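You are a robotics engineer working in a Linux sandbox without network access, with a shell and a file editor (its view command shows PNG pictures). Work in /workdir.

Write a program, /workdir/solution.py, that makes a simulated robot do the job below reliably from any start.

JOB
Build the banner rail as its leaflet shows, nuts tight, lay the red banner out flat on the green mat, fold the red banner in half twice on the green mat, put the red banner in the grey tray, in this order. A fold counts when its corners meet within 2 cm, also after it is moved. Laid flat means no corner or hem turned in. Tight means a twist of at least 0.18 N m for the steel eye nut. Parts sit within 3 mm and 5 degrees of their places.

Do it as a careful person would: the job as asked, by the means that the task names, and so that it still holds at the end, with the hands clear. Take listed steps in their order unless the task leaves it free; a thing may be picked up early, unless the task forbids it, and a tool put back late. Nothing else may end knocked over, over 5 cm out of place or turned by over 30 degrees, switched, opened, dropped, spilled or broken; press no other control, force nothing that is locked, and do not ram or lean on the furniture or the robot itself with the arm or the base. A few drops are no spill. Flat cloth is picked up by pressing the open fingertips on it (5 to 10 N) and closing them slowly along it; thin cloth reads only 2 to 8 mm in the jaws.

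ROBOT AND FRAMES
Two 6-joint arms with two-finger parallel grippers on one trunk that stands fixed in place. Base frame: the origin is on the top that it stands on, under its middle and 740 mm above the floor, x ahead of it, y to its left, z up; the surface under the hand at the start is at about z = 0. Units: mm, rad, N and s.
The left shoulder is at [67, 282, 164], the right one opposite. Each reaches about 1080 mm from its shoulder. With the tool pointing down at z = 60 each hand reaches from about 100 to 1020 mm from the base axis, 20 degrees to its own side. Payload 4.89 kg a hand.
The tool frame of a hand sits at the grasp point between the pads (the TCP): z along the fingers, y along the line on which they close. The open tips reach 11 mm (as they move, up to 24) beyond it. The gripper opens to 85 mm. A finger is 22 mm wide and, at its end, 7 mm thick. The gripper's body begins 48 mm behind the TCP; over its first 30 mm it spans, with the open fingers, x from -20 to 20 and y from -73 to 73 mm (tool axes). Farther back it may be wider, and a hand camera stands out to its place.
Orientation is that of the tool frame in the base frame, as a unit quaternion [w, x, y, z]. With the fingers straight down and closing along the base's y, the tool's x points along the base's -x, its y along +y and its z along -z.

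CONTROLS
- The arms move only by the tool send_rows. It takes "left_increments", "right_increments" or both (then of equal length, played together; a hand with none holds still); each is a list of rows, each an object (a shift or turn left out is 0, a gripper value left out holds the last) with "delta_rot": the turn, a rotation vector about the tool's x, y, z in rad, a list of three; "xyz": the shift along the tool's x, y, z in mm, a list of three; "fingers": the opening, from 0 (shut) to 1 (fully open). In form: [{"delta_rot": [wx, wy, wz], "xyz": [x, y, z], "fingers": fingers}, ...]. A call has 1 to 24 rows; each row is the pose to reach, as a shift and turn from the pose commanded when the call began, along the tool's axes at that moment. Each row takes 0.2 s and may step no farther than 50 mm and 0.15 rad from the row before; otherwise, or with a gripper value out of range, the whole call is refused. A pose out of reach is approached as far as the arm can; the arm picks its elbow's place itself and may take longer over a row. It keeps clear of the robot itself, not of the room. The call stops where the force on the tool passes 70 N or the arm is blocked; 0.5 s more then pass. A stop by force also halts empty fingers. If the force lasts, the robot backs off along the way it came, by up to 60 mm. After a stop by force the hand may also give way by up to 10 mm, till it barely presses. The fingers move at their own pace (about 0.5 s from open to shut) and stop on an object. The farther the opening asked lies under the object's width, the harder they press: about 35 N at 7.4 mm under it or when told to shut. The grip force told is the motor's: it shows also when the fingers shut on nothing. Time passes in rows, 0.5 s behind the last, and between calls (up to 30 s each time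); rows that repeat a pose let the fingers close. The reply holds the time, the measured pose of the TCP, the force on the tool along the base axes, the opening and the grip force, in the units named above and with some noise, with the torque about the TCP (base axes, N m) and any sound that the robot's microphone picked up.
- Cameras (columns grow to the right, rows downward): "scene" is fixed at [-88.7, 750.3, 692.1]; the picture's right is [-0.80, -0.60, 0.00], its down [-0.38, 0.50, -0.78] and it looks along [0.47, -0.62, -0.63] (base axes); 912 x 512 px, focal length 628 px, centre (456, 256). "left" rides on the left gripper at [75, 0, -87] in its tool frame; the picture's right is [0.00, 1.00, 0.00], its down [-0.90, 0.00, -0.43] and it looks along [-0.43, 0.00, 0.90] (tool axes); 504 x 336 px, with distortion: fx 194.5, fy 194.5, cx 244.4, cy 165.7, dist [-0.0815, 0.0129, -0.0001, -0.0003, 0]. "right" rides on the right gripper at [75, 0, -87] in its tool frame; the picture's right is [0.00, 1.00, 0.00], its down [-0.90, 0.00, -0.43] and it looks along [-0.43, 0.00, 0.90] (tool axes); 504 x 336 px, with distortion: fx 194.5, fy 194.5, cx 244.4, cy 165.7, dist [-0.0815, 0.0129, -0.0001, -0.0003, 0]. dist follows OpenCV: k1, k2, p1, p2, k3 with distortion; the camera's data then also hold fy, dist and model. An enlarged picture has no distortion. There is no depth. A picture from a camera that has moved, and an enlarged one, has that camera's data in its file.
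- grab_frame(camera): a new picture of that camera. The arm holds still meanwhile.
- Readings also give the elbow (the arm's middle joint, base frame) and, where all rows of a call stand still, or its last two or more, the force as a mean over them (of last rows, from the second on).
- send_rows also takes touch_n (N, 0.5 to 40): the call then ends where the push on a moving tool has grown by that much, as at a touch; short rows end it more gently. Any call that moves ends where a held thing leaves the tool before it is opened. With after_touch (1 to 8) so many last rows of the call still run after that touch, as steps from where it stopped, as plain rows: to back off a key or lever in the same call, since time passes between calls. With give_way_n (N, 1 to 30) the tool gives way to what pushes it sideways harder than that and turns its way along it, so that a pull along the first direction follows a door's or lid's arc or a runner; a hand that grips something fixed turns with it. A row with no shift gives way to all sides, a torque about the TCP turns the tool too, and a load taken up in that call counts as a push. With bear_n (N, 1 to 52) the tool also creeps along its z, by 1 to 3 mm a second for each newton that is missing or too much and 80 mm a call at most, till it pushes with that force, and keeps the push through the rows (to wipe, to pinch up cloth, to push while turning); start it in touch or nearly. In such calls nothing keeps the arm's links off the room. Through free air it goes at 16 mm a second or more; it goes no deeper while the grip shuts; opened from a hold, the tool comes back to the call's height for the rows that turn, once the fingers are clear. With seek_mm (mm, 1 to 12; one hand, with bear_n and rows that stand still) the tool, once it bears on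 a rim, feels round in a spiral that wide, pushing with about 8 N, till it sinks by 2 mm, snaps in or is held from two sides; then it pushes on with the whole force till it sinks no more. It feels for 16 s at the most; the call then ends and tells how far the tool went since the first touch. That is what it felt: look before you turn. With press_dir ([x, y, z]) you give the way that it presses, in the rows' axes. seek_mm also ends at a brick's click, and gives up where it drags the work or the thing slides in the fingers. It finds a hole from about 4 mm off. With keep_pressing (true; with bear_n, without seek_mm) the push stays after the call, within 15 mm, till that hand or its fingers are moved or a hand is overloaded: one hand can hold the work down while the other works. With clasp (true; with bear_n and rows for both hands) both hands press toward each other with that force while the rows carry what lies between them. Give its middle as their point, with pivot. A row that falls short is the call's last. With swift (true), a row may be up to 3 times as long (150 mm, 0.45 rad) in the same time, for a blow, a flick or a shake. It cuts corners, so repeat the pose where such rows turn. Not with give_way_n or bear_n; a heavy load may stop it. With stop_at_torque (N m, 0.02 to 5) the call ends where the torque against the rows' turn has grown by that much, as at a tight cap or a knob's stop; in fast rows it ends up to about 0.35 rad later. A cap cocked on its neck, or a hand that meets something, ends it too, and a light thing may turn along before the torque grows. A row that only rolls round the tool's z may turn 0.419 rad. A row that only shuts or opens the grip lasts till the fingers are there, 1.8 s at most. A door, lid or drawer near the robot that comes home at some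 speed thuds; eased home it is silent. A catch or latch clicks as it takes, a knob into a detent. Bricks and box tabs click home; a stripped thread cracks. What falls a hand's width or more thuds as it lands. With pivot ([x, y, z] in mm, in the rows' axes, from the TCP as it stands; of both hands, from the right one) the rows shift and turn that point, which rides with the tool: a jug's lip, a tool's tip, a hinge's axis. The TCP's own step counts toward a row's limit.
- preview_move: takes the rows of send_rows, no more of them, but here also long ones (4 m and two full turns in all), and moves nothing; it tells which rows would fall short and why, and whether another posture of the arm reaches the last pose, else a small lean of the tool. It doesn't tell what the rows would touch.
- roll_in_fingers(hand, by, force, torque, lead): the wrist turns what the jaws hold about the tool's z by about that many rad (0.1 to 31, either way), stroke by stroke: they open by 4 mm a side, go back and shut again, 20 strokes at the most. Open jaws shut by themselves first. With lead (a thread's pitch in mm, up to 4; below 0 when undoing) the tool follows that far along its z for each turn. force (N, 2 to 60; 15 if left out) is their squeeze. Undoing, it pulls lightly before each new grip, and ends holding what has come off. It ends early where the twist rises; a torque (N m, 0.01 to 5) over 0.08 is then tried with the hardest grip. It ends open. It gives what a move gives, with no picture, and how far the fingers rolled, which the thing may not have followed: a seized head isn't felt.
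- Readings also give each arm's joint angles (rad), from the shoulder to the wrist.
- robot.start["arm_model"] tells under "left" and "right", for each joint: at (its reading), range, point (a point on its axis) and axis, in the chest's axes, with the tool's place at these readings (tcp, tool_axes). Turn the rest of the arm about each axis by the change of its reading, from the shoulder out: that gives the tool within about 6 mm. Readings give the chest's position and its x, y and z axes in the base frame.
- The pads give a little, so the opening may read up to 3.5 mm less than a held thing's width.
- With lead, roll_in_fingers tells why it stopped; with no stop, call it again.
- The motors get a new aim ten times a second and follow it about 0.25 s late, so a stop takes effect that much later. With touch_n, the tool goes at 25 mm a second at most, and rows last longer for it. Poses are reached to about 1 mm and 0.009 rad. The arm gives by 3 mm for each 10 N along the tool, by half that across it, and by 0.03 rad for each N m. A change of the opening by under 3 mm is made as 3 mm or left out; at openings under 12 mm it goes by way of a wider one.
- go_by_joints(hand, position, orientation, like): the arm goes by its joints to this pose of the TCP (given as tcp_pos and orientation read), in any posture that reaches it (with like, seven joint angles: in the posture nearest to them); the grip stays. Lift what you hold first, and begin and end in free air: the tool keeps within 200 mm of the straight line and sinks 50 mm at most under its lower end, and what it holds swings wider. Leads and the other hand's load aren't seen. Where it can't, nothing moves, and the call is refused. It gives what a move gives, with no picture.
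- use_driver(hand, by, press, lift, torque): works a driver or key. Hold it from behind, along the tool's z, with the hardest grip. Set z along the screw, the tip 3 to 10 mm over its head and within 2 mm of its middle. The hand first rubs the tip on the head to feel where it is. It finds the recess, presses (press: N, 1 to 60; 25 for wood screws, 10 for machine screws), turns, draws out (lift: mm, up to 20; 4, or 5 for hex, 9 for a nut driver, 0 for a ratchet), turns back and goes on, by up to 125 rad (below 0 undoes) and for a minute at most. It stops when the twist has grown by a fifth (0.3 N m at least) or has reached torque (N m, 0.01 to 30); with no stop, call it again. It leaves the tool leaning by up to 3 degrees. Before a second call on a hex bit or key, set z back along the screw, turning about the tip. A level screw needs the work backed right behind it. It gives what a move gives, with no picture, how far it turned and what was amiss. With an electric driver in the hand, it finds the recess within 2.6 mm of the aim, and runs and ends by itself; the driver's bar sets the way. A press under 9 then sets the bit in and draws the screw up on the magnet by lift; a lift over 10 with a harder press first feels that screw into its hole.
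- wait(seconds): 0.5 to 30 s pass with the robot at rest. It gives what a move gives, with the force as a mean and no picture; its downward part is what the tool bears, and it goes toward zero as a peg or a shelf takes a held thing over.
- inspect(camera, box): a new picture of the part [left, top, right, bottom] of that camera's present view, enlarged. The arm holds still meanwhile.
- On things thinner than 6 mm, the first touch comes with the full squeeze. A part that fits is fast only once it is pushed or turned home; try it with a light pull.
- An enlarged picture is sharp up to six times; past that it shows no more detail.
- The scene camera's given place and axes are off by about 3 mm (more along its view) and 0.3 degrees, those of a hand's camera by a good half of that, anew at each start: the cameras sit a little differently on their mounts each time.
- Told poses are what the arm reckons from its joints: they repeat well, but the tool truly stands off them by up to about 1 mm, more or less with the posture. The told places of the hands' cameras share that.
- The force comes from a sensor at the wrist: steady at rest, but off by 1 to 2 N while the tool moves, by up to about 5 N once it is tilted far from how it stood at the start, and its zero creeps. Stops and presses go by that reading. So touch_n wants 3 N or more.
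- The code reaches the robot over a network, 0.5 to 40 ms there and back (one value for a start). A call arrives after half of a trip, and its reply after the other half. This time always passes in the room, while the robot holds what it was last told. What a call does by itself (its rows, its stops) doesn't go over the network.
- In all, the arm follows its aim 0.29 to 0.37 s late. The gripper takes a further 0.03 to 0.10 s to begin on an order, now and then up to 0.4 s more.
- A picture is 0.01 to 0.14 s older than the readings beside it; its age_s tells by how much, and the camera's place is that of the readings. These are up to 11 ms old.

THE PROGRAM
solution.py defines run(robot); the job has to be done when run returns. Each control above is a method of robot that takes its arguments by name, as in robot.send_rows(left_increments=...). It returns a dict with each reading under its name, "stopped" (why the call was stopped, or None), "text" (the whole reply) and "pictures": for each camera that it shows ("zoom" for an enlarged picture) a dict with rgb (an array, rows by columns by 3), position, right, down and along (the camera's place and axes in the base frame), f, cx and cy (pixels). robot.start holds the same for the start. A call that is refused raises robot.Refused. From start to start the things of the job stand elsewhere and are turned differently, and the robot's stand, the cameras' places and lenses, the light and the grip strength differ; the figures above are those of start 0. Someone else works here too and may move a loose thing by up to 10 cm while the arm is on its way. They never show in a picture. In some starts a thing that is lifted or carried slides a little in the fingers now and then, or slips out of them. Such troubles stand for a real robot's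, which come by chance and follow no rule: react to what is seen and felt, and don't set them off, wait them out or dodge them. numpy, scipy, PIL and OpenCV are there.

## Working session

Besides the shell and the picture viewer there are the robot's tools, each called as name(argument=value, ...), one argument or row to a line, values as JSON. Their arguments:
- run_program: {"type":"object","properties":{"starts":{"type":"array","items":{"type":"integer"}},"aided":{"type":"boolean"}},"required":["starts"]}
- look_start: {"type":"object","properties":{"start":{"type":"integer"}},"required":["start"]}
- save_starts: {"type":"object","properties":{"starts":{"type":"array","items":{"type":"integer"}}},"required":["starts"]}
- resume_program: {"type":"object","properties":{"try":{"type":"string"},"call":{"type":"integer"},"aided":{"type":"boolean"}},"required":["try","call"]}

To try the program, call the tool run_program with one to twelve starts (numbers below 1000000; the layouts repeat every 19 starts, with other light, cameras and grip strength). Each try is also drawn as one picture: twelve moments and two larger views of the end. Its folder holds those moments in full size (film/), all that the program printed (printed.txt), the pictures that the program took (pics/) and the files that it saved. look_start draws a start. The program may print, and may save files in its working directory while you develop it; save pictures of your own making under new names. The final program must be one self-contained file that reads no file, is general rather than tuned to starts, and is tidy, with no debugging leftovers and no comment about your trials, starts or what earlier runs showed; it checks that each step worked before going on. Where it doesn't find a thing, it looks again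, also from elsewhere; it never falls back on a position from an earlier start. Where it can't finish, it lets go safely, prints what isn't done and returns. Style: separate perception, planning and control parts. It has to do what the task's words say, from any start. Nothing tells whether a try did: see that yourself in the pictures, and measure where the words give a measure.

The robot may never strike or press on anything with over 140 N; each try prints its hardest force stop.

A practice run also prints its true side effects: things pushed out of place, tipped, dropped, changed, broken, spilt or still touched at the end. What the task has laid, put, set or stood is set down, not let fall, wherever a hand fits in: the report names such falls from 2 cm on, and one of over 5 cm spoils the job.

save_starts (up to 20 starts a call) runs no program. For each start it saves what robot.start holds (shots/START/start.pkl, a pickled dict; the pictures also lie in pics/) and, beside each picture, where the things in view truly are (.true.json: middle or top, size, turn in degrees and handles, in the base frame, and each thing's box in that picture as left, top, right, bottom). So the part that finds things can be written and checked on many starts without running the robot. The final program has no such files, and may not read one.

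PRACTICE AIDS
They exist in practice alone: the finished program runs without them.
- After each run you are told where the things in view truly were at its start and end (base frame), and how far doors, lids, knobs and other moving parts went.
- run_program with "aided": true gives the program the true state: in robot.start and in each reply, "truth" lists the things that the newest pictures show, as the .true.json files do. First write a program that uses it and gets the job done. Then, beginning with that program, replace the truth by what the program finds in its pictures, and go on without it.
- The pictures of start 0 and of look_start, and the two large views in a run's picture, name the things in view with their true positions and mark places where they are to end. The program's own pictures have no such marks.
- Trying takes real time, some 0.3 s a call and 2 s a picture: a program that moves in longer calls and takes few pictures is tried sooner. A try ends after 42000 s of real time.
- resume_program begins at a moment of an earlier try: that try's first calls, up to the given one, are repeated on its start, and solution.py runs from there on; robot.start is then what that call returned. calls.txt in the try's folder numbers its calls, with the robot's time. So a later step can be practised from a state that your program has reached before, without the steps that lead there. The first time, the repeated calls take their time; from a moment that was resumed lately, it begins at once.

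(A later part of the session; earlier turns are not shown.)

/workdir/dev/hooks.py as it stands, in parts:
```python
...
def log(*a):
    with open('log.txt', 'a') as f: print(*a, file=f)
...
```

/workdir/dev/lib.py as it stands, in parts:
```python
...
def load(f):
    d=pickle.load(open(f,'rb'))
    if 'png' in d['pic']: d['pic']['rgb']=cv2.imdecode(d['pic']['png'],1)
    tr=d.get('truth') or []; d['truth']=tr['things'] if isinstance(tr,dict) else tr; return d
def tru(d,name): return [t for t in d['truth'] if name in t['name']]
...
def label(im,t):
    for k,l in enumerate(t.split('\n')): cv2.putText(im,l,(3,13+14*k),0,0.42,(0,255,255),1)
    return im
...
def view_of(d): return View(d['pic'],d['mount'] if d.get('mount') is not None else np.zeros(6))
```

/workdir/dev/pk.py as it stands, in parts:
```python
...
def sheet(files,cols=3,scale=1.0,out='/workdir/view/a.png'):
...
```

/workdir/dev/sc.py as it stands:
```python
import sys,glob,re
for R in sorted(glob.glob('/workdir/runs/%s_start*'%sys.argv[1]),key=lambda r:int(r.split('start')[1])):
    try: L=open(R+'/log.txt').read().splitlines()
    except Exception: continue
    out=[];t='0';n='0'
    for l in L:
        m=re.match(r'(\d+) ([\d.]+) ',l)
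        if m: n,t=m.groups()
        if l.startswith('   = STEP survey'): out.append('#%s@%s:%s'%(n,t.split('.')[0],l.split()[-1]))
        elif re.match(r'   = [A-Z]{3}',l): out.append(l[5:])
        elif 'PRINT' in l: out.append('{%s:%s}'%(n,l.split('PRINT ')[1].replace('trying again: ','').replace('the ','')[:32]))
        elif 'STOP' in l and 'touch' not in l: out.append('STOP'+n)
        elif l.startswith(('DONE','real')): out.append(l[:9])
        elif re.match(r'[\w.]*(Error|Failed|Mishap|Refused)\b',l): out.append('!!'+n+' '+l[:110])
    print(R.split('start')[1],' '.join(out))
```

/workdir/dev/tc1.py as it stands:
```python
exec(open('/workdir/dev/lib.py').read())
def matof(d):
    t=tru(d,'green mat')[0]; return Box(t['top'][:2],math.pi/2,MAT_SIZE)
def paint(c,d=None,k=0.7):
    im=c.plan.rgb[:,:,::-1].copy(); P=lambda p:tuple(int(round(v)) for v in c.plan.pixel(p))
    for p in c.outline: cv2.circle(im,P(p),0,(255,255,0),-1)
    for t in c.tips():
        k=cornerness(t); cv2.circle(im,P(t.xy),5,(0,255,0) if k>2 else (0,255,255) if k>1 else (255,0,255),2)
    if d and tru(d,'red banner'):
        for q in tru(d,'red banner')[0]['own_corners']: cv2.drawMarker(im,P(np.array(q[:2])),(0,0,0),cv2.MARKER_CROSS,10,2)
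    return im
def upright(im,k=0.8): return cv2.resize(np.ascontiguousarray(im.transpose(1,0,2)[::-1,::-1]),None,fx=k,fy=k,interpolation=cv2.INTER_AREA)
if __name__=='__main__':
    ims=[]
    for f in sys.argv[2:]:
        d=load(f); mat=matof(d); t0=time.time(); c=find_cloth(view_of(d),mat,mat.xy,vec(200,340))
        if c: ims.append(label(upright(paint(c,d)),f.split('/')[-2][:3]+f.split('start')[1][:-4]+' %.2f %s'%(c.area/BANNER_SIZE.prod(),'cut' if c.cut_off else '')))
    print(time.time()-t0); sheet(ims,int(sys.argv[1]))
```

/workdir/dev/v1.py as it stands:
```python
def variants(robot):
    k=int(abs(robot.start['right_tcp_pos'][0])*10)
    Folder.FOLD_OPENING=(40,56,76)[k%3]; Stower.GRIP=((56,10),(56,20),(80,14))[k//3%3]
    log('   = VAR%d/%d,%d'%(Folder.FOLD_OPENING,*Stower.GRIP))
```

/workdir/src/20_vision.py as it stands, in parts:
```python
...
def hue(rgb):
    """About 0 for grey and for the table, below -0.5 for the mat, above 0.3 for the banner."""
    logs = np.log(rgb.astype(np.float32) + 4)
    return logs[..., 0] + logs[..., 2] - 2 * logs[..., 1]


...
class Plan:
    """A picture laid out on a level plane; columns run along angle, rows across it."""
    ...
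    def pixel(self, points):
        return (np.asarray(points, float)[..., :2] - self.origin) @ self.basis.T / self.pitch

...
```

run_program(
  starts=[0,3,11,13,6,16,17,4,5,12,14,8],
  aided=true,
)

```text
start 0: the program ran to its end; ended at 251 s after 145 calls; force stops 0; side effects: banner is still touched; picture: runs/028_start0/film.png
truly, at the start (base frame, mm): black clamp strip middle [348.0, 297.0, 5.0], turned 1.0 degrees; white nylon spacer middle [368.0, 423.0, 5.0], turned 15.0 degrees; steel eye nut middle [274.0, 437.0, 8.0], turned 161.0 degrees; steel eye nut middle [389.0, 364.0, 8.0], turned 29.0 degrees; red banner middle [347.0, -36.0, 23.0], its own corners [[218.0, -102.0, 4.0], [331.0, -54.0, 4.0], [498.0, -105.0, 4.0], [369.0, 24.0, 39.0]], 24% lying open; green mat top [372.0, -100.0, 3.0], turned -90.0 degrees; grey tray top [327.0, -535.0, 4.0], turned -103.0 degrees; banner rail leaflet middle [644.0, 200.0, 133.0], turned -90.0 degrees; banner rail middle [372.0, 235.0, 29.0], turned 0.0 degrees
truly, at the end (base frame, mm): black clamp strip middle [348.0, 297.0, 5.0], turned 1.0 degrees; white nylon spacer middle [121.0, 293.0, 5.0], turned 81.0 degrees; white nylon spacer middle [368.0, 423.0, 5.0], turned 15.0 degrees; steel eye nut middle [274.0, 437.0, 8.0], turned 161.0 degrees; steel eye nut middle [389.0, 364.0, 8.0], turned 29.0 degrees; red banner middle [384.0, 133.0, 265.0], its own corners [[366.0, 117.0, 471.0], [424.0, 121.0, 260.0], [416.0, 199.0, 32.0], [378.0, 32.0, 131.0]], 10% lying open; green mat top [372.0, -100.0, 3.0], turned -90.0 degrees; banner rail middle [372.0, 235.0, 29.0], turned 0.0 degrees; banner rail leaflet middle [644.0, 200.0, 133.0], turned -90.0 degrees

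start 3: the program ran to its end; ended at 251 s after 147 calls; force stops 0; side effects: banner is still touched; picture: runs/028_start3/film.png
truly, at the start (base frame, mm): black clamp strip middle [281.0, 273.0, 5.0], turned -8.0 degrees; white nylon spacer middle [319.0, 386.0, 5.0], turned -124.0 degrees; white nylon spacer middle [305.0, 342.0, 5.0], turned -88.0 degrees; steel eye nut middle [383.0, 407.0, 8.0], turned 104.0 degrees; steel eye nut middle [250.0, 381.0, 8.0], turned 20.0 degrees; red banner middle [312.0, -154.0, 25.0], its own corners [[256.0, -279.0, 4.0], [343.0, -218.0, 4.0], [473.0, -159.0, 4.0], [303.0, -81.0, 16.0]], 25% lying open; grey tray top [424.0, -590.0, 4.0], turned -95.0 degrees; banner rail leaflet middle [599.0, 197.0, 133.0], turned -90.0 degrees
truly, at the end (base frame, mm): black clamp strip middle [281.0, 273.0, 5.0], turned -8.0 degrees; white nylon spacer middle [319.0, 386.0, 5.0], turned -124.0 degrees; white nylon spacer middle [305.0, 342.0, 5.0], turned -88.0 degrees; steel eye nut middle [383.0, 407.0, 8.0], turned 104.0 degrees; steel eye nut middle [250.0, 381.0, 8.0], turned 20.0 degrees; red banner middle [536.0, -103.0, 192.0], its own corners [[502.0, 83.0, 79.0], [525.0, 71.0, 271.0], [497.0, -276.0, 283.0], [514.0, -295.0, 84.0]], 24% lying open; green mat top [322.0, -150.0, 3.0], turned -90.0 degrees; grey tray top [424.0, -590.0, 4.0], turned -95.0 degrees; banner rail leaflet middle [599.0, 197.0, 133.0], turned -90.0 degrees; banner rail middle [322.0, 185.0, 29.0], turned 0.0 degrees

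start 11: the program ran to its end; ended at 251 s after 152 calls; force stops 0; side effects: none; picture: runs/028_start11/film.png
truly, at the start (base frame, mm): black clamp strip middle [342.0, 320.0, 5.0], turned 4.0 degrees; white nylon spacer middle [219.0, 421.0, 5.0], turned -105.0 degrees; white nylon spacer middle [376.0, 406.0, 5.0], turned -48.0 degrees; steel eye nut middle [328.0, 385.0, 8.0], turned 74.0 degrees; steel eye nut middle [450.0, 418.0, 8.0], turned -160.0 degrees; red banner middle [399.0, -164.0, 27.0], its own corners [[323.0, -252.0, 4.0], [410.0, -221.0, 4.0], [537.0, -193.0, 4.0], [370.0, -95.0, 33.0]], 21% lying open; green mat top [372.0, -100.0, 3.0], turned -90.0 degrees; grey tray top [443.0, -546.0, 4.0], turned -91.0 degrees; banner rail leaflet middle [644.0, 200.0, 133.0], turned -90.0 degrees; banner rail middle [372.0, 235.0, 29.0], turned 0.0 degrees
truly, at the end (base frame, mm): black clamp strip middle [342.0, 320.0, 5.0], turned 4.0 degrees; white nylon spacer middle [219.0, 421.0, 5.0], turned -105.0 degrees; white nylon spacer middle [376.0, 406.0, 5.0], turned -48.0 degrees; steel eye nut middle [328.0, 385.0, 8.0], turned 74.0 degrees; steel eye nut middle [450.0, 418.0, 8.0], turned -160.0 degrees; red banner middle [401.0, -63.0, 5.0], its own corners [[532.0, -286.0, 4.0], [274.0, -272.0, 9.0], [273.0, 160.0, 4.0], [543.0, 148.0, 4.0]], 99% lying open; green mat top [372.0, -100.0, 3.0], turned -90.0 degrees; grey tray top [443.0, -546.0, 4.0], turned -91.0 degrees; banner rail middle [372.0, 235.0, 29.0], turned 0.0 degrees; banner rail leaflet middle [644.0, 200.0, 133.0], turned -90.0 degrees

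start 13: the program ran to its end; ended at 251 s after 145 calls; force stops 0; side effects: none; picture: runs/028_start13/film.png
truly, at the start (base frame, mm): black clamp strip middle [297.0, 254.0, 5.0], turned 179.0 degrees; white nylon spacer middle [365.0, 319.0, 5.0], turned 155.0 degrees; white nylon spacer middle [40.0, 226.0, 5.0], turned -77.0 degrees; steel eye nut middle [259.0, 411.0, 8.0], turned 128.0 degrees; steel eye nut middle [90.0, 282.0, 8.0], turned 79.0 degrees; red banner middle [314.0, -169.0, 24.0], its own corners [[216.0, -249.0, 4.0], [309.0, -219.0, 4.0], [466.0, -239.0, 4.0], [333.0, -106.0, 39.0]], 24% lying open; green mat top [322.0, -150.0, 3.0], turned -90.0 degrees; grey tray top [319.0, -582.0, 4.0], turned -82.0 degrees; banner rail leaflet middle [594.0, 150.0, 133.0], turned -90.0 degrees; banner rail middle [322.0, 185.0, 29.0], turned 0.0 degrees
truly, at the end (base frame, mm): black clamp strip middle [297.0, 254.0, 5.0], turned 179.0 degrees; white nylon spacer middle [365.0, 319.0, 5.0], turned 155.0 degrees; white nylon spacer middle [40.0, 226.0, 5.0], turned -77.0 degrees; steel eye nut middle [259.0, 411.0, 8.0], turned 128.0 degrees; steel eye nut middle [90.0, 282.0, 8.0], turned 79.0 degrees; red banner middle [326.0, -88.0, 5.0], its own corners [[464.0, -191.0, 4.0], [188.0, -190.0, 4.0], [186.0, -191.0, 6.0], [459.0, -191.0, 6.0]], 53% lying open; green mat top [322.0, -150.0, 3.0], turned -90.0 degrees; grey tray top [319.0, -582.0, 4.0], turned -82.0 degrees; banner rail middle [322.0, 185.0, 29.0], turned 0.0 degrees; banner rail leaflet middle [594.0, 150.0, 133.0], turned -90.0 degrees

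start 6: the program ran to its end; ended at 252 s after 152 calls; force stops 0; side effects: none; picture: runs/028_start6/film.png
truly, at the start (base frame, mm): black clamp strip middle [307.0, 479.0, 5.0], turned 5.0 degrees; white nylon spacer middle [198.0, 357.0, 5.0], turned -131.0 degrees; white nylon spacer middle [392.0, 359.0, 5.0], turned -49.0 degrees; steel eye nut middle [495.0, 335.0, 8.0], turned 146.0 degrees; steel eye nut middle [453.0, 406.0, 8.0], turned 52.0 degrees; red banner middle [347.0, -101.0, 27.0], its own corners [[226.0, -152.0, 4.0], [336.0, -159.0, 4.0], [480.0, -197.0, 12.0], [363.0, -36.0, 52.0]], 23% lying open; green mat top [372.0, -50.0, 3.0], turned -90.0 degrees
truly, at the end (base frame, mm): black clamp strip middle [307.0, 479.0, 5.0], turned 5.0 degrees; white nylon spacer middle [198.0, 357.0, 5.0], turned -131.0 degrees; white nylon spacer middle [392.0, 359.0, 5.0], turned -49.0 degrees; steel eye nut middle [495.0, 335.0, 8.0], turned 146.0 degrees; steel eye nut middle [453.0, 406.0, 8.0], turned 52.0 degrees; red banner middle [376.0, -50.0, 5.0], its own corners [[525.0, 161.0, 4.0], [269.0, 150.0, 4.0], [239.0, -258.0, 14.0], [489.0, -261.0, 16.0]], 97% lying open; green mat top [372.0, -50.0, 3.0], turned -90.0 degrees; grey tray top [317.0, -473.0, 4.0], turned -102.0 degrees; banner rail middle [372.0, 285.0, 29.0], turned 0.0 degrees; banner rail leaflet middle [644.0, 250.0, 133.0], turned -90.0 degrees

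start 16: the program ran to its end; ended at 250 s after 139 calls; force stops 0; side effects: banner is still touched; picture: runs/028_start16/film.png
truly, at the start (base frame, mm): black clamp strip middle [372.0, 307.0, 5.0], turned 0.0 degrees; white nylon spacer middle [538.0, 456.0, 5.0], turned -4.0 degrees; steel eye nut middle [387.0, 450.0, 8.0], turned 37.0 degrees; steel eye nut middle [263.0, 356.0, 8.0], turned 108.0 degrees; red banner middle [349.0, -110.0, 24.0], its own corners [[230.0, -148.0, 4.0], [325.0, -173.0, 4.0], [469.0, -217.0, 4.0], [399.0, -54.0, 20.0]], 23% lying open; green mat top [372.0, -100.0, 3.0], turned -90.0 degrees; grey tray top [461.0, -539.0, 4.0], turned -93.0 degrees; banner rail leaflet middle [644.0, 200.0, 133.0], turned -90.0 degrees; banner rail middle [372.0, 235.0, 29.0], turned 0.0 degrees
truly, at the end (base frame, mm): black clamp strip middle [372.0, 307.0, 5.0], turned 0.0 degrees; white nylon spacer middle [538.0, 456.0, 5.0], turned -4.0 degrees; steel eye nut middle [387.0, 450.0, 8.0], turned 37.0 degrees; steel eye nut middle [263.0, 356.0, 8.0], turned 108.0 degrees; red banner middle [448.0, -95.0, 10.0], its own corners [[493.0, 116.0, 12.0], [321.0, 4.0, 4.0], [500.0, -302.0, 18.0], [322.0, -169.0, 11.0]], 46% lying open; green mat top [372.0, -100.0, 3.0], turned -90.0 degrees; grey tray top [461.0, -539.0, 4.0], turned -93.0 degrees; banner rail middle [372.0, 235.0, 29.0], turned 0.0 degrees; banner rail leaflet middle [644.0, 200.0, 133.0], turned -90.0 degrees; grey tray middle [461.0, -539.0, 18.0], turned -93.0 degrees

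start 17: the program ran to its end; ended at 253 s after 145 calls; force stops 0; side effects: banner is still touched; picture: runs/028_start17/film.png
truly, at the start (base frame, mm): black clamp strip middle [303.0, 340.0, 5.0], turned 4.0 degrees; white nylon spacer middle [214.0, 421.0, 5.0], turned 60.0 degrees; white nylon spacer middle [422.0, 392.0, 5.0], turned 169.0 degrees; steel eye nut middle [490.0, 322.0, 8.0], turned 15.0 degrees; steel eye nut middle [407.0, 451.0, 8.0], turned 106.0 degrees; red banner middle [354.0, -109.0, 25.0], its own corners [[235.0, -165.0, 4.0], [343.0, -169.0, 5.0], [484.0, -204.0, 4.0], [401.0, -43.0, 16.0]], 25% lying open; green mat top [372.0, -100.0, 3.0], turned -90.0 degrees; grey tray top [475.0, -522.0, 4.0], turned -70.0 degrees; banner rail leaflet middle [644.0, 200.0, 133.0], turned -90.0 degrees; banner rail middle [372.0, 235.0, 29.0], turned 0.0 degrees
truly, at the end (base frame, mm): black clamp strip middle [303.0, 340.0, 5.0], turned 4.0 degrees; white nylon spacer middle [214.0, 421.0, 5.0], turned 60.0 degrees; white nylon spacer middle [422.0, 392.0, 5.0], turned 169.0 degrees; steel eye nut middle [490.0, 322.0, 8.0], turned 15.0 degrees; steel eye nut middle [407.0, 451.0, 8.0], turned 106.0 degrees; red banner middle [389.0, 135.0, 270.0], its own corners [[370.0, 110.0, 271.0], [372.0, 107.0, 478.0], [425.0, 62.0, 109.0], [465.0, 174.0, 40.0]], 14% lying open; green mat top [372.0, -100.0, 3.0], turned -90.0 degrees; grey tray top [475.0, -522.0, 4.0], turned -70.0 degrees; banner rail middle [372.0, 235.0, 29.0], turned 0.0 degrees; banner rail leaflet middle [644.0, 200.0, 133.0], turned -90.0 degrees

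start 4: the program ran to its end; ended at 254 s after 150 calls; force stops 0; side effects: banner is still touched; picture: runs/028_start4/film.png
truly, at the start (base frame, mm): black clamp strip middle [284.0, 264.0, 5.0], turned 1.0 degrees; white nylon spacer middle [377.0, 425.0, 5.0], turned -130.0 degrees; steel eye nut middle [263.0, 392.0, 8.0], turned 166.0 degrees; steel eye nut middle [450.0, 377.0, 8.0], turned 155.0 degrees; red banner middle [323.0, -114.0, 22.0], its own corners [[215.0, -198.0, 4.0], [311.0, -188.0, 4.0], [486.0, -181.0, 4.0], [342.0, -17.0, 4.0]], 33% lying open; green mat top [322.0, -150.0, 3.0], turned -90.0 degrees; grey tray top [346.0, -604.0, 4.0], turned -77.0 degrees; banner rail leaflet middle [600.0, 178.0, 133.0], turned -91.0 degrees; banner rail middle [322.0, 185.0, 29.0], turned 0.0 degrees
truly, at the end (base frame, mm): black clamp strip middle [284.0, 264.0, 5.0], turned 1.0 degrees; white nylon spacer middle [188.0, 314.0, 5.0], turned 52.0 degrees; white nylon spacer middle [377.0, 425.0, 5.0], turned -130.0 degrees; steel eye nut middle [263.0, 392.0, 8.0], turned 166.0 degrees; steel eye nut middle [450.0, 377.0, 8.0], turned 155.0 degrees; red banner middle [338.0, 79.0, 322.0], its own corners [[366.0, 110.0, 95.0], [314.0, 87.0, 123.0], [375.0, 104.0, 487.0], [372.0, 93.0, 395.0]], 10% lying open; green mat top [322.0, -150.0, 3.0], turned -90.0 degrees; grey tray top [346.0, -604.0, 4.0], turned -77.0 degrees; banner rail middle [322.0, 185.0, 29.0], turned 0.0 degrees; banner rail leaflet middle [601.0, 178.0, 133.0], turned -90.0 degrees

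start 5: the program ran to its end; ended at 250 s after 153 calls; force stops 0; side effects: none; picture: runs/028_start5/film.png
truly, at the start (base frame, mm): black clamp strip middle [384.0, 306.0, 5.0], turned 0.0 degrees; white nylon spacer middle [284.0, 445.0, 5.0], turned 137.0 degrees; white nylon spacer middle [442.0, 401.0, 5.0], turned 87.0 degrees; steel eye nut middle [171.0, 362.0, 8.0], turned -104.0 degrees; steel eye nut middle [281.0, 382.0, 8.0], turned -63.0 degrees; red banner middle [353.0, -125.0, 26.0], its own corners [[233.0, -179.0, 4.0], [344.0, -186.0, 4.0], [462.0, -229.0, 18.0], [304.0, -120.0, 53.0]], 21% lying open; green mat top [372.0, -100.0, 3.0], turned -90.0 degrees; grey tray top [332.0, -533.0, 4.0], turned -93.0 degrees; banner rail leaflet middle [648.0, 210.0, 133.0], turned -90.0 degrees; banner rail middle [372.0, 235.0, 29.0], turned 0.0 degrees
truly, at the end (base frame, mm): black clamp strip middle [384.0, 306.0, 5.0], turned 0.0 degrees; white nylon spacer middle [284.0, 445.0, 5.0], turned 137.0 degrees; white nylon spacer middle [442.0, 401.0, 5.0], turned 87.0 degrees; steel eye nut middle [171.0, 362.0, 8.0], turned -104.0 degrees; steel eye nut middle [281.0, 382.0, 8.0], turned -63.0 degrees; red banner middle [474.0, -90.0, 9.0], its own corners [[319.0, -217.0, 13.0], [558.0, -313.0, 2.0], [360.0, 40.0, 4.0], [517.0, 141.0, 9.0]], 56% lying open; green mat top [372.0, -100.0, 3.0], turned -90.0 degrees; grey tray top [332.0, -533.0, 4.0], turned -93.0 degrees; banner rail middle [372.0, 235.0, 29.0], turned 0.0 degrees; banner rail leaflet middle [648.0, 210.0, 133.0], turned -90.0 degrees

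start 12: the program ran to its end; ended at 250 s after 150 calls; force stops 0; side effects: none; picture: runs/028_start12/film.png
truly, at the start (base frame, mm): black clamp strip middle [364.0, 271.0, 5.0], turned -1.0 degrees; white nylon spacer middle [446.0, 372.0, 5.0], turned 63.0 degrees; white nylon spacer middle [176.0, 391.0, 5.0], turned -85.0 degrees; steel eye nut middle [37.0, 172.0, 8.0], turned -7.0 degrees; steel eye nut middle [375.0, 348.0, 8.0], turned 125.0 degrees; red banner middle [367.0, -94.0, 25.0], its own corners [[288.0, -198.0, 4.0], [391.0, -157.0, 4.0], [525.0, -120.0, 6.0], [369.0, -22.0, 29.0]], 23% lying open; green mat top [372.0, -150.0, 3.0], turned -90.0 degrees; grey tray top [401.0, -581.0, 4.0], turned -84.0 degrees; banner rail leaflet middle [644.0, 150.0, 133.0], turned -90.0 degrees; banner rail middle [372.0, 185.0, 29.0], turned 0.0 degrees
truly, at the end (base frame, mm): black clamp strip middle [364.0, 271.0, 5.0], turned -1.0 degrees; white nylon spacer middle [446.0, 372.0, 5.0], turned 63.0 degrees; white nylon spacer middle [176.0, 391.0, 5.0], turned -85.0 degrees; steel eye nut middle [37.0, 172.0, 8.0], turned -7.0 degrees; steel eye nut middle [375.0, 348.0, 8.0], turned 125.0 degrees; red banner middle [393.0, -106.0, 5.0], its own corners [[521.0, -321.0, 13.0], [256.0, -317.0, 5.0], [253.0, 102.0, 4.0], [518.0, 110.0, 5.0]], 96% lying open; green mat top [372.0, -150.0, 3.0], turned -90.0 degrees; grey tray top [401.0, -581.0, 4.0], turned -84.0 degrees; banner rail middle [372.0, 185.0, 29.0], turned 0.0 degrees; banner rail leaflet middle [644.0, 150.0, 133.0], turned -90.0 degrees

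start 14: the program ran to its end; ended at 250 s after 149 calls; force stops 0; side effects: banner is still touched; picture: runs/028_start14/film.png
truly, at the start (base frame, mm): black clamp strip middle [323.0, 244.0, 5.0], turned -1.0 degrees; white nylon spacer middle [51.0, 286.0, 5.0], turned 14.0 degrees; white nylon spacer middle [378.0, 402.0, 5.0], turned -44.0 degrees; steel eye nut middle [282.0, 403.0, 8.0], turned 101.0 degrees; steel eye nut middle [423.0, 355.0, 8.0], turned 171.0 degrees; red banner middle [326.0, -177.0, 23.0], its own corners [[211.0, -254.0, 4.0], [317.0, -257.0, 4.0], [479.0, -253.0, 4.0], [343.0, -102.0, 4.0]], 31% lying open; green mat top [322.0, -150.0, 3.0], turned -90.0 degrees; grey tray top [358.0, -594.0, 4.0], turned -96.0 degrees; banner rail leaflet middle [594.0, 150.0, 133.0], turned -90.0 degrees; banner rail middle [322.0, 185.0, 29.0], turned 0.0 degrees
truly, at the end (base frame, mm): black clamp strip middle [323.0, 244.0, 5.0], turned -1.0 degrees; white nylon spacer middle [378.0, 402.0, 5.0], turned -44.0 degrees; steel eye nut middle [282.0, 403.0, 8.0], turned 101.0 degrees; steel eye nut middle [423.0, 355.0, 8.0], turned 171.0 degrees; red banner middle [341.0, -101.0, 7.0], its own corners [[464.0, 100.0, 20.0], [204.0, 60.0, 4.0], [199.0, -265.0, 4.0], [464.0, -310.0, 10.0]], 85% lying open; grey tray top [358.0, -594.0, 4.0], turned -96.0 degrees; banner rail middle [322.0, 185.0, 29.0], turned 0.0 degrees; grey tray middle [358.0, -594.0, 18.0], turned -96.0 degrees; banner rail leaflet middle [594.0, 150.0, 133.0], turned -90.0 degrees

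start 8: the program ran to its end; ended at 251 s after 152 calls; force stops 1, the hardest at 84 N; side effects: none; picture: runs/028_start8/film.png
truly, at the start (base frame, mm): black clamp strip middle [250.0, 261.0, 5.0], turned 8.0 degrees; white nylon spacer middle [67.0, 291.0, 5.0], turned 27.0 degrees; white nylon spacer middle [261.0, 424.0, 5.0], turned 77.0 degrees; steel eye nut middle [275.0, 364.0, 8.0], turned -162.0 degrees; steel eye nut middle [355.0, 340.0, 8.0], turned 119.0 degrees; red banner middle [389.0, -202.0, 25.0], its own corners [[265.0, -253.0, 4.0], [371.0, -257.0, 4.0], [490.0, -324.0, 4.0], [447.0, -146.0, 5.0]], 25% lying open; green mat top [322.0, -150.0, 3.0], turned -90.0 degrees; grey tray top [380.0, -557.0, 4.0], turned -87.0 degrees; banner rail leaflet middle [594.0, 150.0, 133.0], turned -90.0 degrees
truly, at the end (base frame, mm): black clamp strip middle [250.0, 261.0, 5.0], turned 8.0 degrees; white nylon spacer middle [67.0, 291.0, 5.0], turned 27.0 degrees; white nylon spacer middle [261.0, 424.0, 5.0], turned 77.0 degrees; steel eye nut middle [275.0, 364.0, 8.0], turned -162.0 degrees; steel eye nut middle [355.0, 340.0, 8.0], turned 119.0 degrees; red banner middle [344.0, -101.0, 6.0], its own corners [[209.0, -316.0, 9.0], [471.0, -313.0, 4.0], [467.0, 120.0, 8.0], [215.0, 114.0, 6.0]], 96% lying open; green mat top [322.0, -150.0, 3.0], turned -90.0 degrees; grey tray top [380.0, -557.0, 4.0], turned -87.0 degrees; banner rail middle [322.0, 185.0, 29.0], turned 0.0 degrees; banner rail leaflet middle [594.0, 150.0, 133.0], turned -90.0 degrees
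```

```bash
cd /workdir; python dev/sc.py 028
```

```text
0 VAR40/56,20 #5@3:0.23/o0.24 COR OPP NXT0 #40@64:0.95/o0.93 HEM+1 #52@86:0.98/o0.97 SCR #63@104:0.96/o0.96 SCR #74@120:0.99/o0.98 FLAT #85@145:0.52/P8 FOLD2 {94:fingers did not get all layers o} #98@167:0.50/P10 FOLD2 {107:fingers did not get all layers o} #111@191:0.48/P12 COR OPP NONXT #138@238:0.30/P35 COR !!145 SystemError: dev time limit real 4171
3 VAR40/56,10 #5@4:0.25/o0.25 COR OPP NXT0 #40@66:0.99/o0.98 FLAT #51@86:0.50/P26 COR OPP NONXT #77@129:0.29/P21 COR NOOPP #89@150:0.29/P28 COR OPP NONXT #118@202:0.62/o0.61 COR OPP NXT0 !!147 SystemError: dev time limit real 4392
4 VAR76/56,10 #5@3:0.32/o0.33 COR OPP STOP34 NXT0 #51@76:0.97/o0.96 SCR #62@93:0.96/o0.94 STR #70@104:1.02/o1.00 FLAT #81@129:0.53/P12 FOLD2 #91@150:0.28/S32 COR OPP NONXT #118@196:0.34/P65 COR NOOPP #131@217:0.23/o0.23 COR NOOPP #143@240:0.22/o0.20 COR !!150 SystemError: dev time limit real 3817
5 VAR76/56,20 #5@3:0.21/o0.21 COR OPP NONXT #35@51:0.51/o0.52 HEM+1 #50@77:0.59/o0.59 COR OPP NXT0 #87@140:0.48/o0.48 COR OPP NONXT #115@188:0.39/o0.38 COR STOP122 {122:banner slipped out of right hand} #125@201:0.33/o0.32 COR OPP NONXT !!153 SystemError: dev time limit real 4038
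6 VAR56/56,10 #5@3:0.23/o0.23 COR OPP NXT0 #41@64:0.99/o0.99 SCR #52@82:0.99/o0.99 SCR #63@96:1.00/o1.00 STR #71@108:1.02/o1.00 FLAT #82@128:0.52/P11 FOLD2 #92@152:0.26/S16 COR OPP NXT0 #128@212:0.65/o0.65 HEM+1 #141@235:1.00/o1.00 SCR !!152 SystemError: dev time limit real 3717
8 VAR76/56,20 #8@5:0.24/o0.25 COR OPP NXT0 #53@78:0.95/o0.95 SCR #64@96:0.96/o0.97 STR STOP69 #72@108:1.00/o0.99 STR #79@118:1.00/o1.00 FLAT #90@144:0.51/P8 COR OPP NONXT #116@188:0.35/o0.35 COR OPP NXT0 !!152 SystemError: dev time limit real 4445
11 VAR40/80,14 #5@4:0.21/o0.21 COR NOOPP #17@25:0.26/o0.24 COR NOOPP #29@48:0.22/o0.21 COR NOOPP #41@68:0.22/o0.21 COR NOOPP #53@89:0.22/o0.20 COR NOOPP #65@110:0.20/o0.19 COR OPP NONXT #91@151:0.53/o0.53 COR OPP NXT0 #127@212:0.97/o0.96 HEM+1 #140@233:0.99/o0.97 SCR !!152 SystemError: dev time limit real 3938
12 VAR76/56,20 #5@3:0.23/o0.23 COR OPP NXT0 #41@61:1.00/o0.98 FLAT #52@83:0.52/P10 FOLD2 #62@105:0.27/S35 COR OPP NONXT #87@148:0.64/o0.63 COR OPP NONXT #115@192:0.60/o0.59 COR OPP NXT0 !!150 SystemError: dev time limit real 4051
13 VAR40/80,14 #5@3:0.24/o0.24 COR OPP NXT0 #40@64:1.03/o1.00 FLAT #51@90:0.52/P7 FOLD2 {60:fingers did not get all layers o} #64@110:0.49/P10 COR OPP NONXT #91@156:0.62/o0.60 COR OPP NXT0 #127@218:1.00/o0.97 STR #134@229:1.02/o0.99 FLAT !!145 SystemError: dev time limit real 3767
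14 VAR76/80,14 #5@3:0.31/o0.31 COR OPP NXT0 #40@63:0.96/o0.96 HEM+1 #52@84:0.89/o0.88 HEM-1 #65@107:0.99/o0.98 FLAT #76@127:0.51/P14 COR OPP NONXT #103@172:0.62/o0.60 COR OPP NXT0 #139@233:0.95/o0.93 !!149 SystemError: dev time limit real 4256
16 VAR56/80,14 #5@4:0.22/o0.23 COR OPP NXT0 #42@67:0.99/o0.96 SCR #53@85:1.00/o0.97 STR #61@98:1.02/o1.00 STR #68@107:1.02/o1.00 STR #76@120:1.02/o1.00 FLAT #86@144:0.52/P6 FOLD2 #96@169:0.28/S46 COR NOOPP #108@192:0.27/P23 COR NOOPP #120@216:0.31/P22 COR OPP !!139 SystemError: dev time limit real 3644
17 VAR56/56,10 #5@3:0.25/o0.25 COR OPP NXT0 #40@63:1.00/o0.97 FLAT #51@84:0.52/P8 COR OPP NONXT #78@130:0.36/P43 COR OPP NXT0 #114@193:1.00/o0.97 FLAT #125@216:0.52/P17 FOLD2 {134:fingers did not get all layers o} #138@241:0.48/P16 COR !!145 SystemError: dev time limit real 4472
```

```bash
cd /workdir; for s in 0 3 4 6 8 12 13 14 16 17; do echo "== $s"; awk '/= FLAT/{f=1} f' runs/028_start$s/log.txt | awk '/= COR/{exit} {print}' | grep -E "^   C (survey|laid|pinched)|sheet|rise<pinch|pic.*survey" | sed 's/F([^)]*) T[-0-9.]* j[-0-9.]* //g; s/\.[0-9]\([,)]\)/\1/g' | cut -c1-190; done
```

```text
== 0
80 133.5 rise<pinch  l(510,-50,54) w2.4 r(258,-42,54) w2.4 
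   C pinched True (538,138,7) (267,152,11) (238,-236,4) (513,-246,4) open 0.89 top 47.0
   C laid (515,-137,4) (239,-139,4) (233,-140,8) (509,-138,5) open 0.51 top 26.0
86   pic 018_survey
   C survey (515,-137,4) (240,-139,4) (234,-140,9) (509,-138,5) open 0.51 top 11.0
   = sheet sides (218,276,218,279) gaps (3,1,2,5) dents (3,2,2,2) skew 4 (509,77) (232,76) (229,-142) (509,-140)
91 155.2 rise<pinch  l(371,63,54) w4.0 r(369,-125,56) w2.4 
92 156.3 rise<pinch  l(371,62,35) w4.0 r(369,-124,36) w2.4 
   C laid (514,-124,4) (255,-139,4) (250,-140,8) (488,-137,4) open 0.45 top 31.0
   C pinched False (509,-137,4) (235,-136,4) (232,-137,7) (499,-139,5) open 0.49 top 16.0
99   pic 020_survey
   C survey (509,-137,4) (235,-136,4) (232,-137,7) (499,-139,5) open 0.49 top 16.0
   = sheet sides (217,271,217,275) gaps (3,2,1,5) dents (1,4,2,3) skew 2 (503,77) (231,78) (227,-139) (503,-140)
104 180.4 rise<pinch  l(367,62,56) w6.0 r(365,-117,54) w2.4 
105 181.5 rise<pinch  l(368,62,37) w6.0 r(365,-117,34) w2.4 
   C laid (502,-132,4) (236,-131,4) (247,-136,10) (486,-136,5) open 0.46 top 33.0
   C pinched False (506,-133,4) (230,-131,4) (237,-134,8) (494,-135,5) open 0.48 top 24.0
112   pic 022_survey
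   C survey (506,-133,4) (230,-131,4) (237,-134,8) (494,-135,5) open 0.48 top 24.0
   = sheet sides (215,249,219,276) gaps (1,1,4,5) dents (2,8,2,6) skew 0 (489,75) (240,79) (226,-139) (502,-138)
117 199.5 rise<pinch  r(239,-71,57) w2.8 
   C pinched True (490,-143,4) (231,-80,18) (238,-88,29) (478,-143,5) open 0.46 top 52.0
== 3
46 74.5 rise<pinch  l(468,-91,53) w2.4 r(215,-96,54) w2.4 
   C pinched True (478,102,4) (225,70,4) (207,-288,4) (479,-288,4) open 0.92 top 47.0
   C laid (465,-190,4) (205,-171,6) (190,-191,11) (461,-192,5) open 0.51 top 26.0
52   pic 012_survey
   C survey (465,-190,4) (205,-171,6) (190,-192,11) (461,-192,5) open 0.52 top 11.0
   = sheet sides (221,280,200,276) gaps (3,1,1,4) dents (2,33,1,3) skew 14 (466,26) (186,6) (186,-194) (463,-194)
57 93.2 rise<pinch  r(194,-129,54) w3.6 
   C pinched True (439,-201,4) (205,-131,27) (189,-147,21) (437,-203,5) open 0.46 top 49.0
== 4
76 117.8 rise<pinch  l(479,-80,54) w2.4 r(226,-85,55) w2.7 
   C pinched True (488,116,4) (219,108,4) (216,-281,4) (491,-277,4) open 0.91 top 47.0
   C laid (472,-184,4) (197,-189,5) (185,-191,7) (462,-189,4) open 0.53 top 26.0
82   pic 018_survey
   C survey (472,-184,4) (197,-189,5) (186,-191,8) (462,-190,4) open 0.53 top 19.0
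   = sheet sides (221,278,216,287) gaps (0,1,2,9) dents (2,5,1,1) skew 6 (468,27) (189,23) (183,-193) (470,-193)
87 140.0 rise<pinch  l(329,11,55) w4.1 r(326,-176,58) w4.1 
   C pinched True (436,-183,4) (234,-189,6) (229,-192,8) (423,-188,4) open 0.37 top 65.0
   C laid (447,-258,4) (425,-270,4) (416,-279,4) (428,-264,4) open 0.26 top 48.0
92   pic 020_survey
   C survey (442,-261,6) (424,-271,4) (416,-279,4) (423,-266,6) open 0.27 top 27.0
   = sheet sides (234,141,215,150) gaps (2,1,0,19) dents (4,3,2,1) skew 4 (433,-45) (293,-56) (292,-271) (443,-280)
97 159.1 rise<pinch  r(426,-108,56) w3.2 
   C pinched True (444,-262,6) (426,-272,4) (418,-280,4) (425,-267,6) open 0.27 top 50.0
== 6
77 116.4 rise<pinch  l(519,5,53) w2.4 r(267,2,54) w2.4 
   C pinched True (532,200,4) (260,196,4) (252,-193,4) (529,-190,4) open 0.91 top 48.0
   C laid (519,-84,4) (245,-88,5) (235,-91,8) (511,-89,6) open 0.52 top 25.0
83   pic 018_survey
   C survey (519,-84,4) (245,-88,5) (235,-90,8) (511,-89,6) open 0.52 top 18.0
   = sheet sides (223,277,216,284) gaps (1,0,1,6) dents (2,5,2,3) skew 4 (515,132) (238,125) (235,-91) (519,-91)
88 141.2 rise<pinch  l(377,114,55) w1.6 r(378,-73,56) w6.8 
   C pinched True (490,-89,4) (269,-92,11) (283,-103,6) (477,-93,6) open 0.44 top 51.0
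   C laid (501,-171,7) (496,-170,4) (484,-170,4) (482,-172,9) open 0.25 top 29.0
93   pic 020_survey
   C survey (501,-170,7) (497,-170,4) (485,-170,4) (485,-172,9) open 0.26 top 31.0
   = sheet sides (213,144,212,151) gaps (0,25,1,3) dents (13,6,5,2) skew 2 (508,38) (364,41) (353,-171) (505,-174)
98 159.3 rise<pinch  r(366,-106,56) w2.4 
   C pinched True (491,-167,7) (489,-164,4) (475,-163,4) (451,-166,8) open 0.24 top 51.0
== 8
85 131.9 rise<pinch  l(477,-77,52) w2.9 r(228,-84,55) w2.3 
   C pinched True (486,117,9) (212,109,4) (217,-281,4) (494,-271,5) open 0.9 top 47.0
   C laid (465,-188,4) (189,-187,6) (183,-188,9) (459,-190,9) open 0.5 top 26.0
91   pic 022_survey
   C survey (465,-188,4) (188,-187,6) (183,-188,9) (459,-190,9) open 0.5 top 23.0
   = sheet sides (217,275,217,280) gaps (0,13,1,3) dents (1,4,1,2) skew 3 (465,26) (190,29) (183,-187) (463,-190)
96 151.8 rise<pinch  r(193,-125,54) w6.8 
   C pinched True (452,-192,4) (188,-133,11) (182,-134,13) (445,-193,8) open 0.45 top 46.0
== 12
47 71.5 rise<pinch  l(520,-91,52) w2.5 r(267,-97,55) w2.5 
   C pinched True (528,104,7) (255,97,6) (257,-292,4) (529,-286,9) open 0.91 top 48.0
   C laid (517,-190,4) (241,-190,4) (235,-192,6) (509,-192,10) open 0.51 top 26.0
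53   pic 012_survey
   C survey (517,-190,4) (241,-190,4) (235,-192,6) (509,-192,10) open 0.52 top 10.0
   = sheet sides (215,276,217,286) gaps (0,0,2,4) dents (2,8,1,3) skew 5 (517,22) (240,24) (231,-192) (518,-193)
58 95.1 rise<pinch  l(378,8,54) w4.0 r(374,-176,57) w4.0 
   C pinched True (483,-185,4) (279,-193,4) (278,-193,6) (471,-188,10) open 0.38 top 64.0
   C laid (500,-257,4) (480,-273,7) (470,-278,4) (481,-265,14) open 0.26 top 44.0
63   pic 014_survey
   C survey (499,-258,4) (479,-273,7) (470,-278,4) (482,-265,14) open 0.28 top 29.0
   = sheet sides (238,130,213,159) gaps (2,1,1,19) dents (4,5,3,1) skew 1 (484,-40) (354,-57) (346,-270) (505,-278)
68 114.0 rise<pinch  r(481,-103,56) w2.5 
   C pinched True (502,-257,4) (482,-272,7) (472,-277,4) (484,-264,14) open 0.26 top 50.0
== 13
46 78.4 rise<pinch  l(473,-97,54) w2.8 r(218,-105,56) w2.5 
   C pinched True (476,97,4) (201,89,5) (208,-300,4) (483,-292,4) open 0.91 top 49.0
   C laid (466,-188,4) (189,-190,4) (184,-191,6) (460,-190,6) open 0.52 top 27.0
52   pic 012_survey
   C survey (466,-188,4) (189,-190,4) (184,-191,6) (460,-190,6) open 0.52 top 9.0
   = sheet sides (219,278,217,283) gaps (0,1,2,2) dents (1,5,1,2) skew 6 (468,26) (190,23) (185,-193) (468,-192)
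57 99.5 rise<pinch  l(328,10,55) w2.5 r(327,-176,56) w2.5 
58 100.6 rise<pinch  l(329,10,36) w2.5 r(327,-176,37) w2.5 
   C laid (462,-181,4) (194,-181,4) (209,-188,6) (445,-187,6) open 0.47 top 27.0
   C pinched False (466,-181,4) (190,-181,4) (198,-183,6) (457,-184,6) open 0.48 top 25.0
65   pic 014_survey
   C survey (466,-181,4) (190,-181,4) (198,-183,6) (457,-184,6) open 0.48 top 25.0
   = sheet sides (219,253,215,282) gaps (0,1,4,3) dents (2,10,3,8) skew 4 (458,28) (205,27) (187,-187) (470,-190)
70 118.7 rise<pinch  r(405,-179,54) w2.5 
   C pinched True (459,-175,8) (192,-183,4) (200,-184,6) (420,-181,24) open 0.47 top 45.0
== 14
71 115.7 rise<pinch  l(468,-95,54) w2.4 r(217,-99,55) w2.4 
   C pinched True (477,98,4) (204,95,10) (200,-292,5) (473,-287,14) open 0.88 top 48.0
   C laid (461,-189,4) (185,-188,4) (181,-187,6) (455,-186,16) open 0.51 top 26.0
77   pic 016_survey
   C survey (461,-189,4) (184,-188,4) (181,-187,6) (455,-186,16) open 0.52 top 21.0
   = sheet sides (217,272,220,279) gaps (1,16,3,3) dents (1,3,2,3) skew 1 (462,24) (189,31) (182,-189) (462,-192)
82 135.4 rise<pinch  r(401,-180,54) w2.4 
   C pinched True (458,-191,5) (189,-191,4) (186,-191,6) (414,-187,18) open 0.51 top 47.0
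== 16
82 134.3 rise<pinch  l(478,-137,53) w2.8 r(228,-149,55) w2.4 
   C pinched True (489,56,9) (215,46,4) (225,-345,4) (501,-332,4) open 0.9 top 49.0
   C laid (516,-137,4) (239,-138,6) (234,-139,8) (511,-140,5) open 0.51 top 27.0
87   pic 020_survey
   C survey (516,-137,4) (239,-138,6) (234,-140,8) (511,-140,5) open 0.51 top 11.0
   = sheet sides (217,275,218,283) gaps (1,0,1,2) dents (1,8,1,3) skew 5 (511,77) (236,78) (228,-139) (512,-139)
92 158.4 rise<pinch  l(373,63,55) w3.6 r(371,-122,56) w4.4 
   C pinched True (501,-132,4) (276,-140,7) (272,-141,9) (487,-137,5) open 0.41 top 51.0
   C laid (515,-212,4) (478,-219,4) (472,-225,4) (494,-216,8) open 0.28 top 29.0
97   pic 022_survey
   C survey (516,-212,4) (478,-219,4) (472,-224,4) (494,-216,7) open 0.29 top 23.0
   = sheet sides (229,147,213,158) gaps (2,11,3,3) dents (3,3,3,7) skew 3 (498,8) (351,-7) (355,-220) (513,-220)
102 178.0 rise<pinch  r(493,-55,54) w2.8 
   C pinched True (518,-211,4) (481,-218,4) (475,-223,4) (497,-216,7) open 0.28 top 52.0
== 17
46 72.1 rise<pinch  l(521,-38,53) w2.5 r(267,-47,54) w2.5 
   C pinched True (529,155,4) (256,147,4) (256,-242,4) (531,-234,4) open 0.91 top 47.0
   C laid (516,-138,4) (240,-135,4) (232,-137,6) (508,-139,6) open 0.5 top 27.0
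52   pic 012_survey
   C survey (516,-138,4) (240,-135,4) (232,-137,6) (508,-139,6) open 0.5 top 11.0
   = sheet sides (221,276,210,285) gaps (0,0,1,2) dents (1,32,80,3) skew 14 (516,83) (240,72) (231,-137) (516,-137)
57 91.8 rise<pinch  r(243,-73,55) w4.8 
   C pinched True (502,-144,4) (236,-84,17) (234,-86,16) (489,-144,6) open 0.49 top 51.0
```

```bash
cd /workdir && cat dev/cu.py; python dev/cu.py 028 4:018 4:020 6:018 6:020 12:012 12:014 16:020 16:022 3:012 8:022 14:016 17:012
```

```text
"""cu.py RUN start:pic ... : close-ups of the four corners"""
exec(open('/workdir/dev/tc1.py').read().split("if __name__")[0])
ims=[]
for a in sys.argv[2:]:
    s,n=a.split(':'); R='/workdir/runs/%s_start%s'%(sys.argv[1],s); mat=matof(alltruth(R)); d=load(glob.glob(R+'/%03d_*.pkl'%int(n))[0])
    c=find_cloth(view_of(d),mat,mat.xy,SURVEY_HALF); sh=Sheet(c,mat); T=np.array(tru(d,'red banner')[0]['own_corners'])
    for k,q in enumerate(sh.corners):
        p=Plan(view_of(d),q+unit(c.centre-q)*30,55,4.5,0.6); im=p.rgb[:,:,::-1].copy(); P=lambda q:tuple(int(round(v)) for v in p.pixel(q))
        cv2.circle(im,P(q),2,(0,255,255),-1)
        for t in T: cv2.drawMarker(im,P(t[:2]),(0,0,0),cv2.MARKER_CROSS,10,1)
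        t=T[np.linalg.norm(T[:,:2]-q,axis=1).argmin()]
        ims.append(label(upright(im,1),'%s %s g%.0f e%.0f z%.0f'%(a,['FL','NL','NR','FR'][k],sh.gaps[k],norm(t[:2]-q),t[2])))
sheet(ims,8)
```

View /workdir/view/a.png

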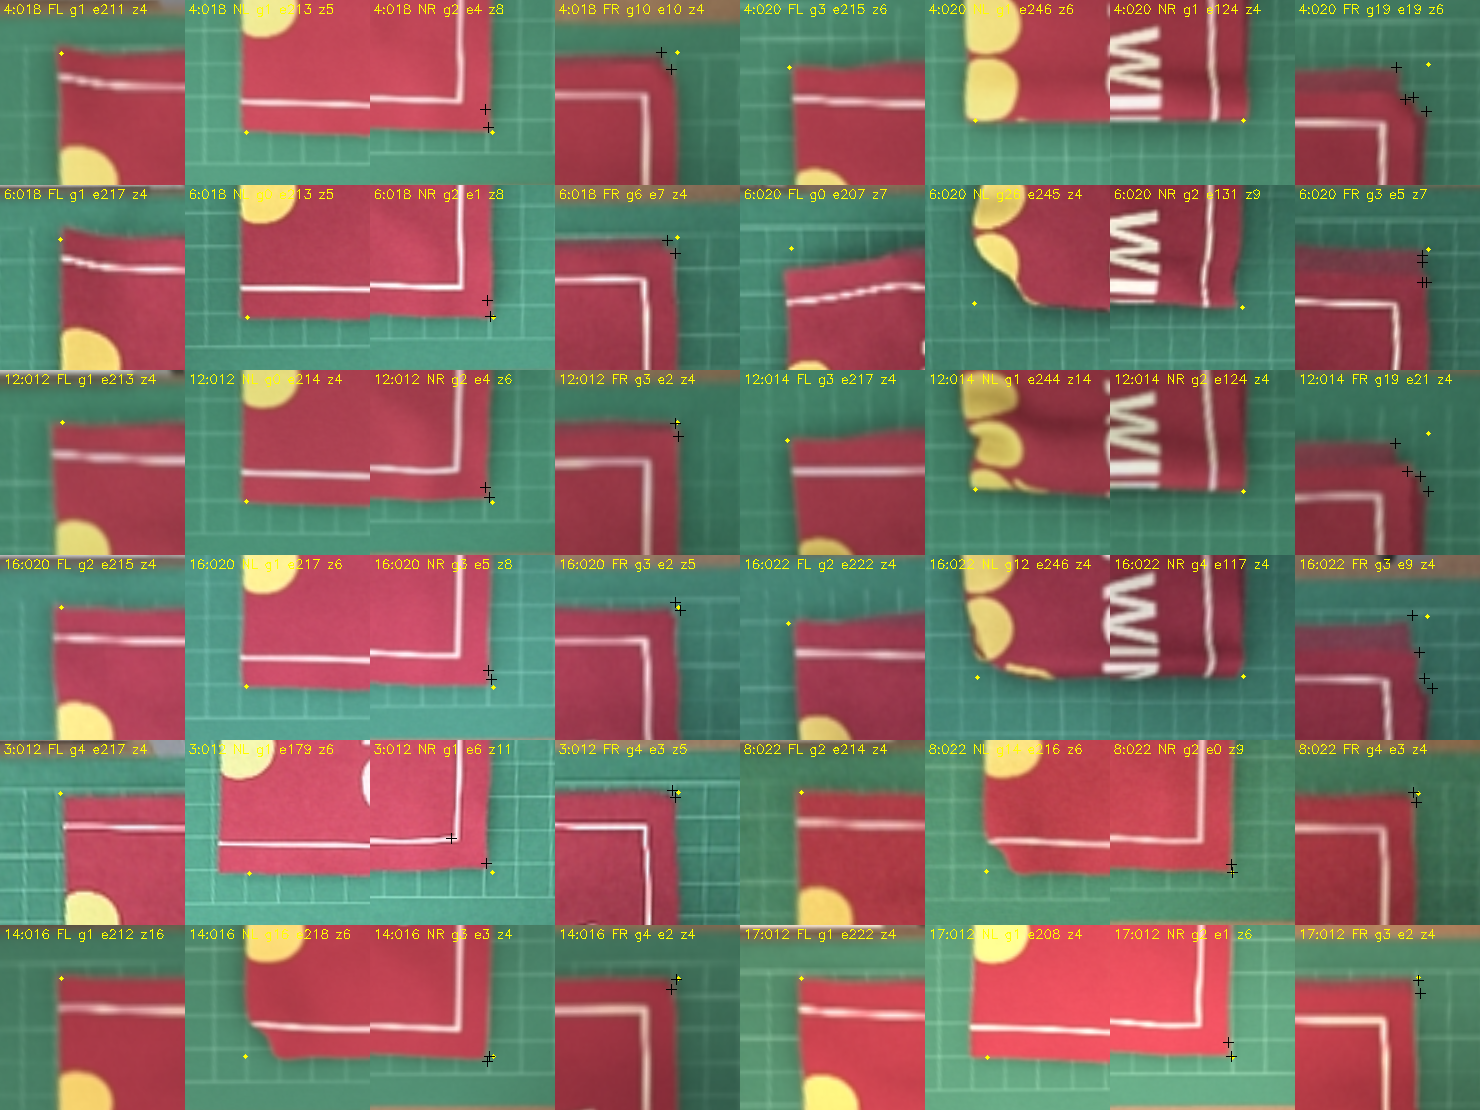

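```bash
cd /workdir && cat dev/tc1.py | head -30; cat > dev/pv.py <<'EOF'
"""pv.py RUN COLS PITCH start:pic ... : plan views round the cloth with true corners"""
exec(open('/workdir/dev/tc1.py').read().split("if __name__")[0])
ims=[]
for a in sys.argv[4:]:
    s,n=a.split(':'); R='/workdir/runs/%s_start%s'%(sys.argv[1],s); d=load(glob.glob(R+'/%03d_*.pkl'%int(n))[0])
    b=tru(d,'red banner'); T=np.array(b[0]['own_corners']) if b else np.zeros((0,3)); c=np.array(b[0]['centre'][:2]) if b else np.array(d['state']['right_tcp_pos'][:2])
    H=float(os.environ.get('H',165)); p=Plan(view_of(d),c,H,float(os.environ.get('Z',6)),float(sys.argv[3])); im=p.rgb[:,:,::-1].copy(); P=lambda q:tuple(int(round(v)) for v in p.pixel(q))
    if os.environ.get('E'):
        g=np.log(p.rgb.astype(np.float32).sum(2)+10); m=np.median(g[hue(p.rgb)>0.3]); im=np.repeat(np.clip(128+(g-m)*float(os.environ['E']),0,255).astype(np.uint8)[...,None],3,2)
    for k,t in enumerate(T): cv2.drawMarker(im,P(t[:2]),[(0,0,0),(255,0,0),(0,255,255),(255,255,255)][k],cv2.MARKER_CROSS,7,1)
    ims.append(label(upright(im,1),a))
sheet(ims,int(sys.argv[2]))
EOF
python dev/pv.py 028 4 0.9 0:20 0:22 13:14 17:12 4:20 6:20 12:14 16:22
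```

```text
exec(open('/workdir/dev/lib.py').read())
def matof(d):
    t=tru(d,'green mat')[0]; return Box(t['top'][:2],math.pi/2,MAT_SIZE)
def paint(c,d=None,k=0.7):
    im=c.plan.rgb[:,:,::-1].copy(); P=lambda p:tuple(int(round(v)) for v in c.plan.pixel(p))
    for p in c.outline: cv2.circle(im,P(p),0,(255,255,0),-1)
    for t in c.tips():
        k=cornerness(t); cv2.circle(im,P(t.xy),5,(0,255,0) if k>2 else (0,255,255) if k>1 else (255,0,255),2)
    if d and tru(d,'red banner'):
        for q in tru(d,'red banner')[0]['own_corners']: cv2.drawMarker(im,P(np.array(q[:2])),(0,0,0),cv2.MARKER_CROSS,10,2)
    return im
def upright(im,k=0.8): return cv2.resize(np.ascontiguousarray(im.transpose(1,0,2)[::-1,::-1]),None,fx=k,fy=k,interpolation=cv2.INTER_AREA)
if __name__=='__main__':
    ims=[]
    for f in sys.argv[2:]:
        d=load(f); mat=matof(d); t0=time.time(); c=find_cloth(view_of(d),mat,mat.xy,vec(200,340))
        if c: ims.append(label(upright(paint(c,d)),f.split('/')[-2][:3]+f.split('start')[1][:-4]+' %.2f %s'%(c.area/BANNER_SIZE.prod(),'cut' if c.cut_off else '')))
    print(time.time()-t0); sheet(ims,int(sys.argv[1]))
```

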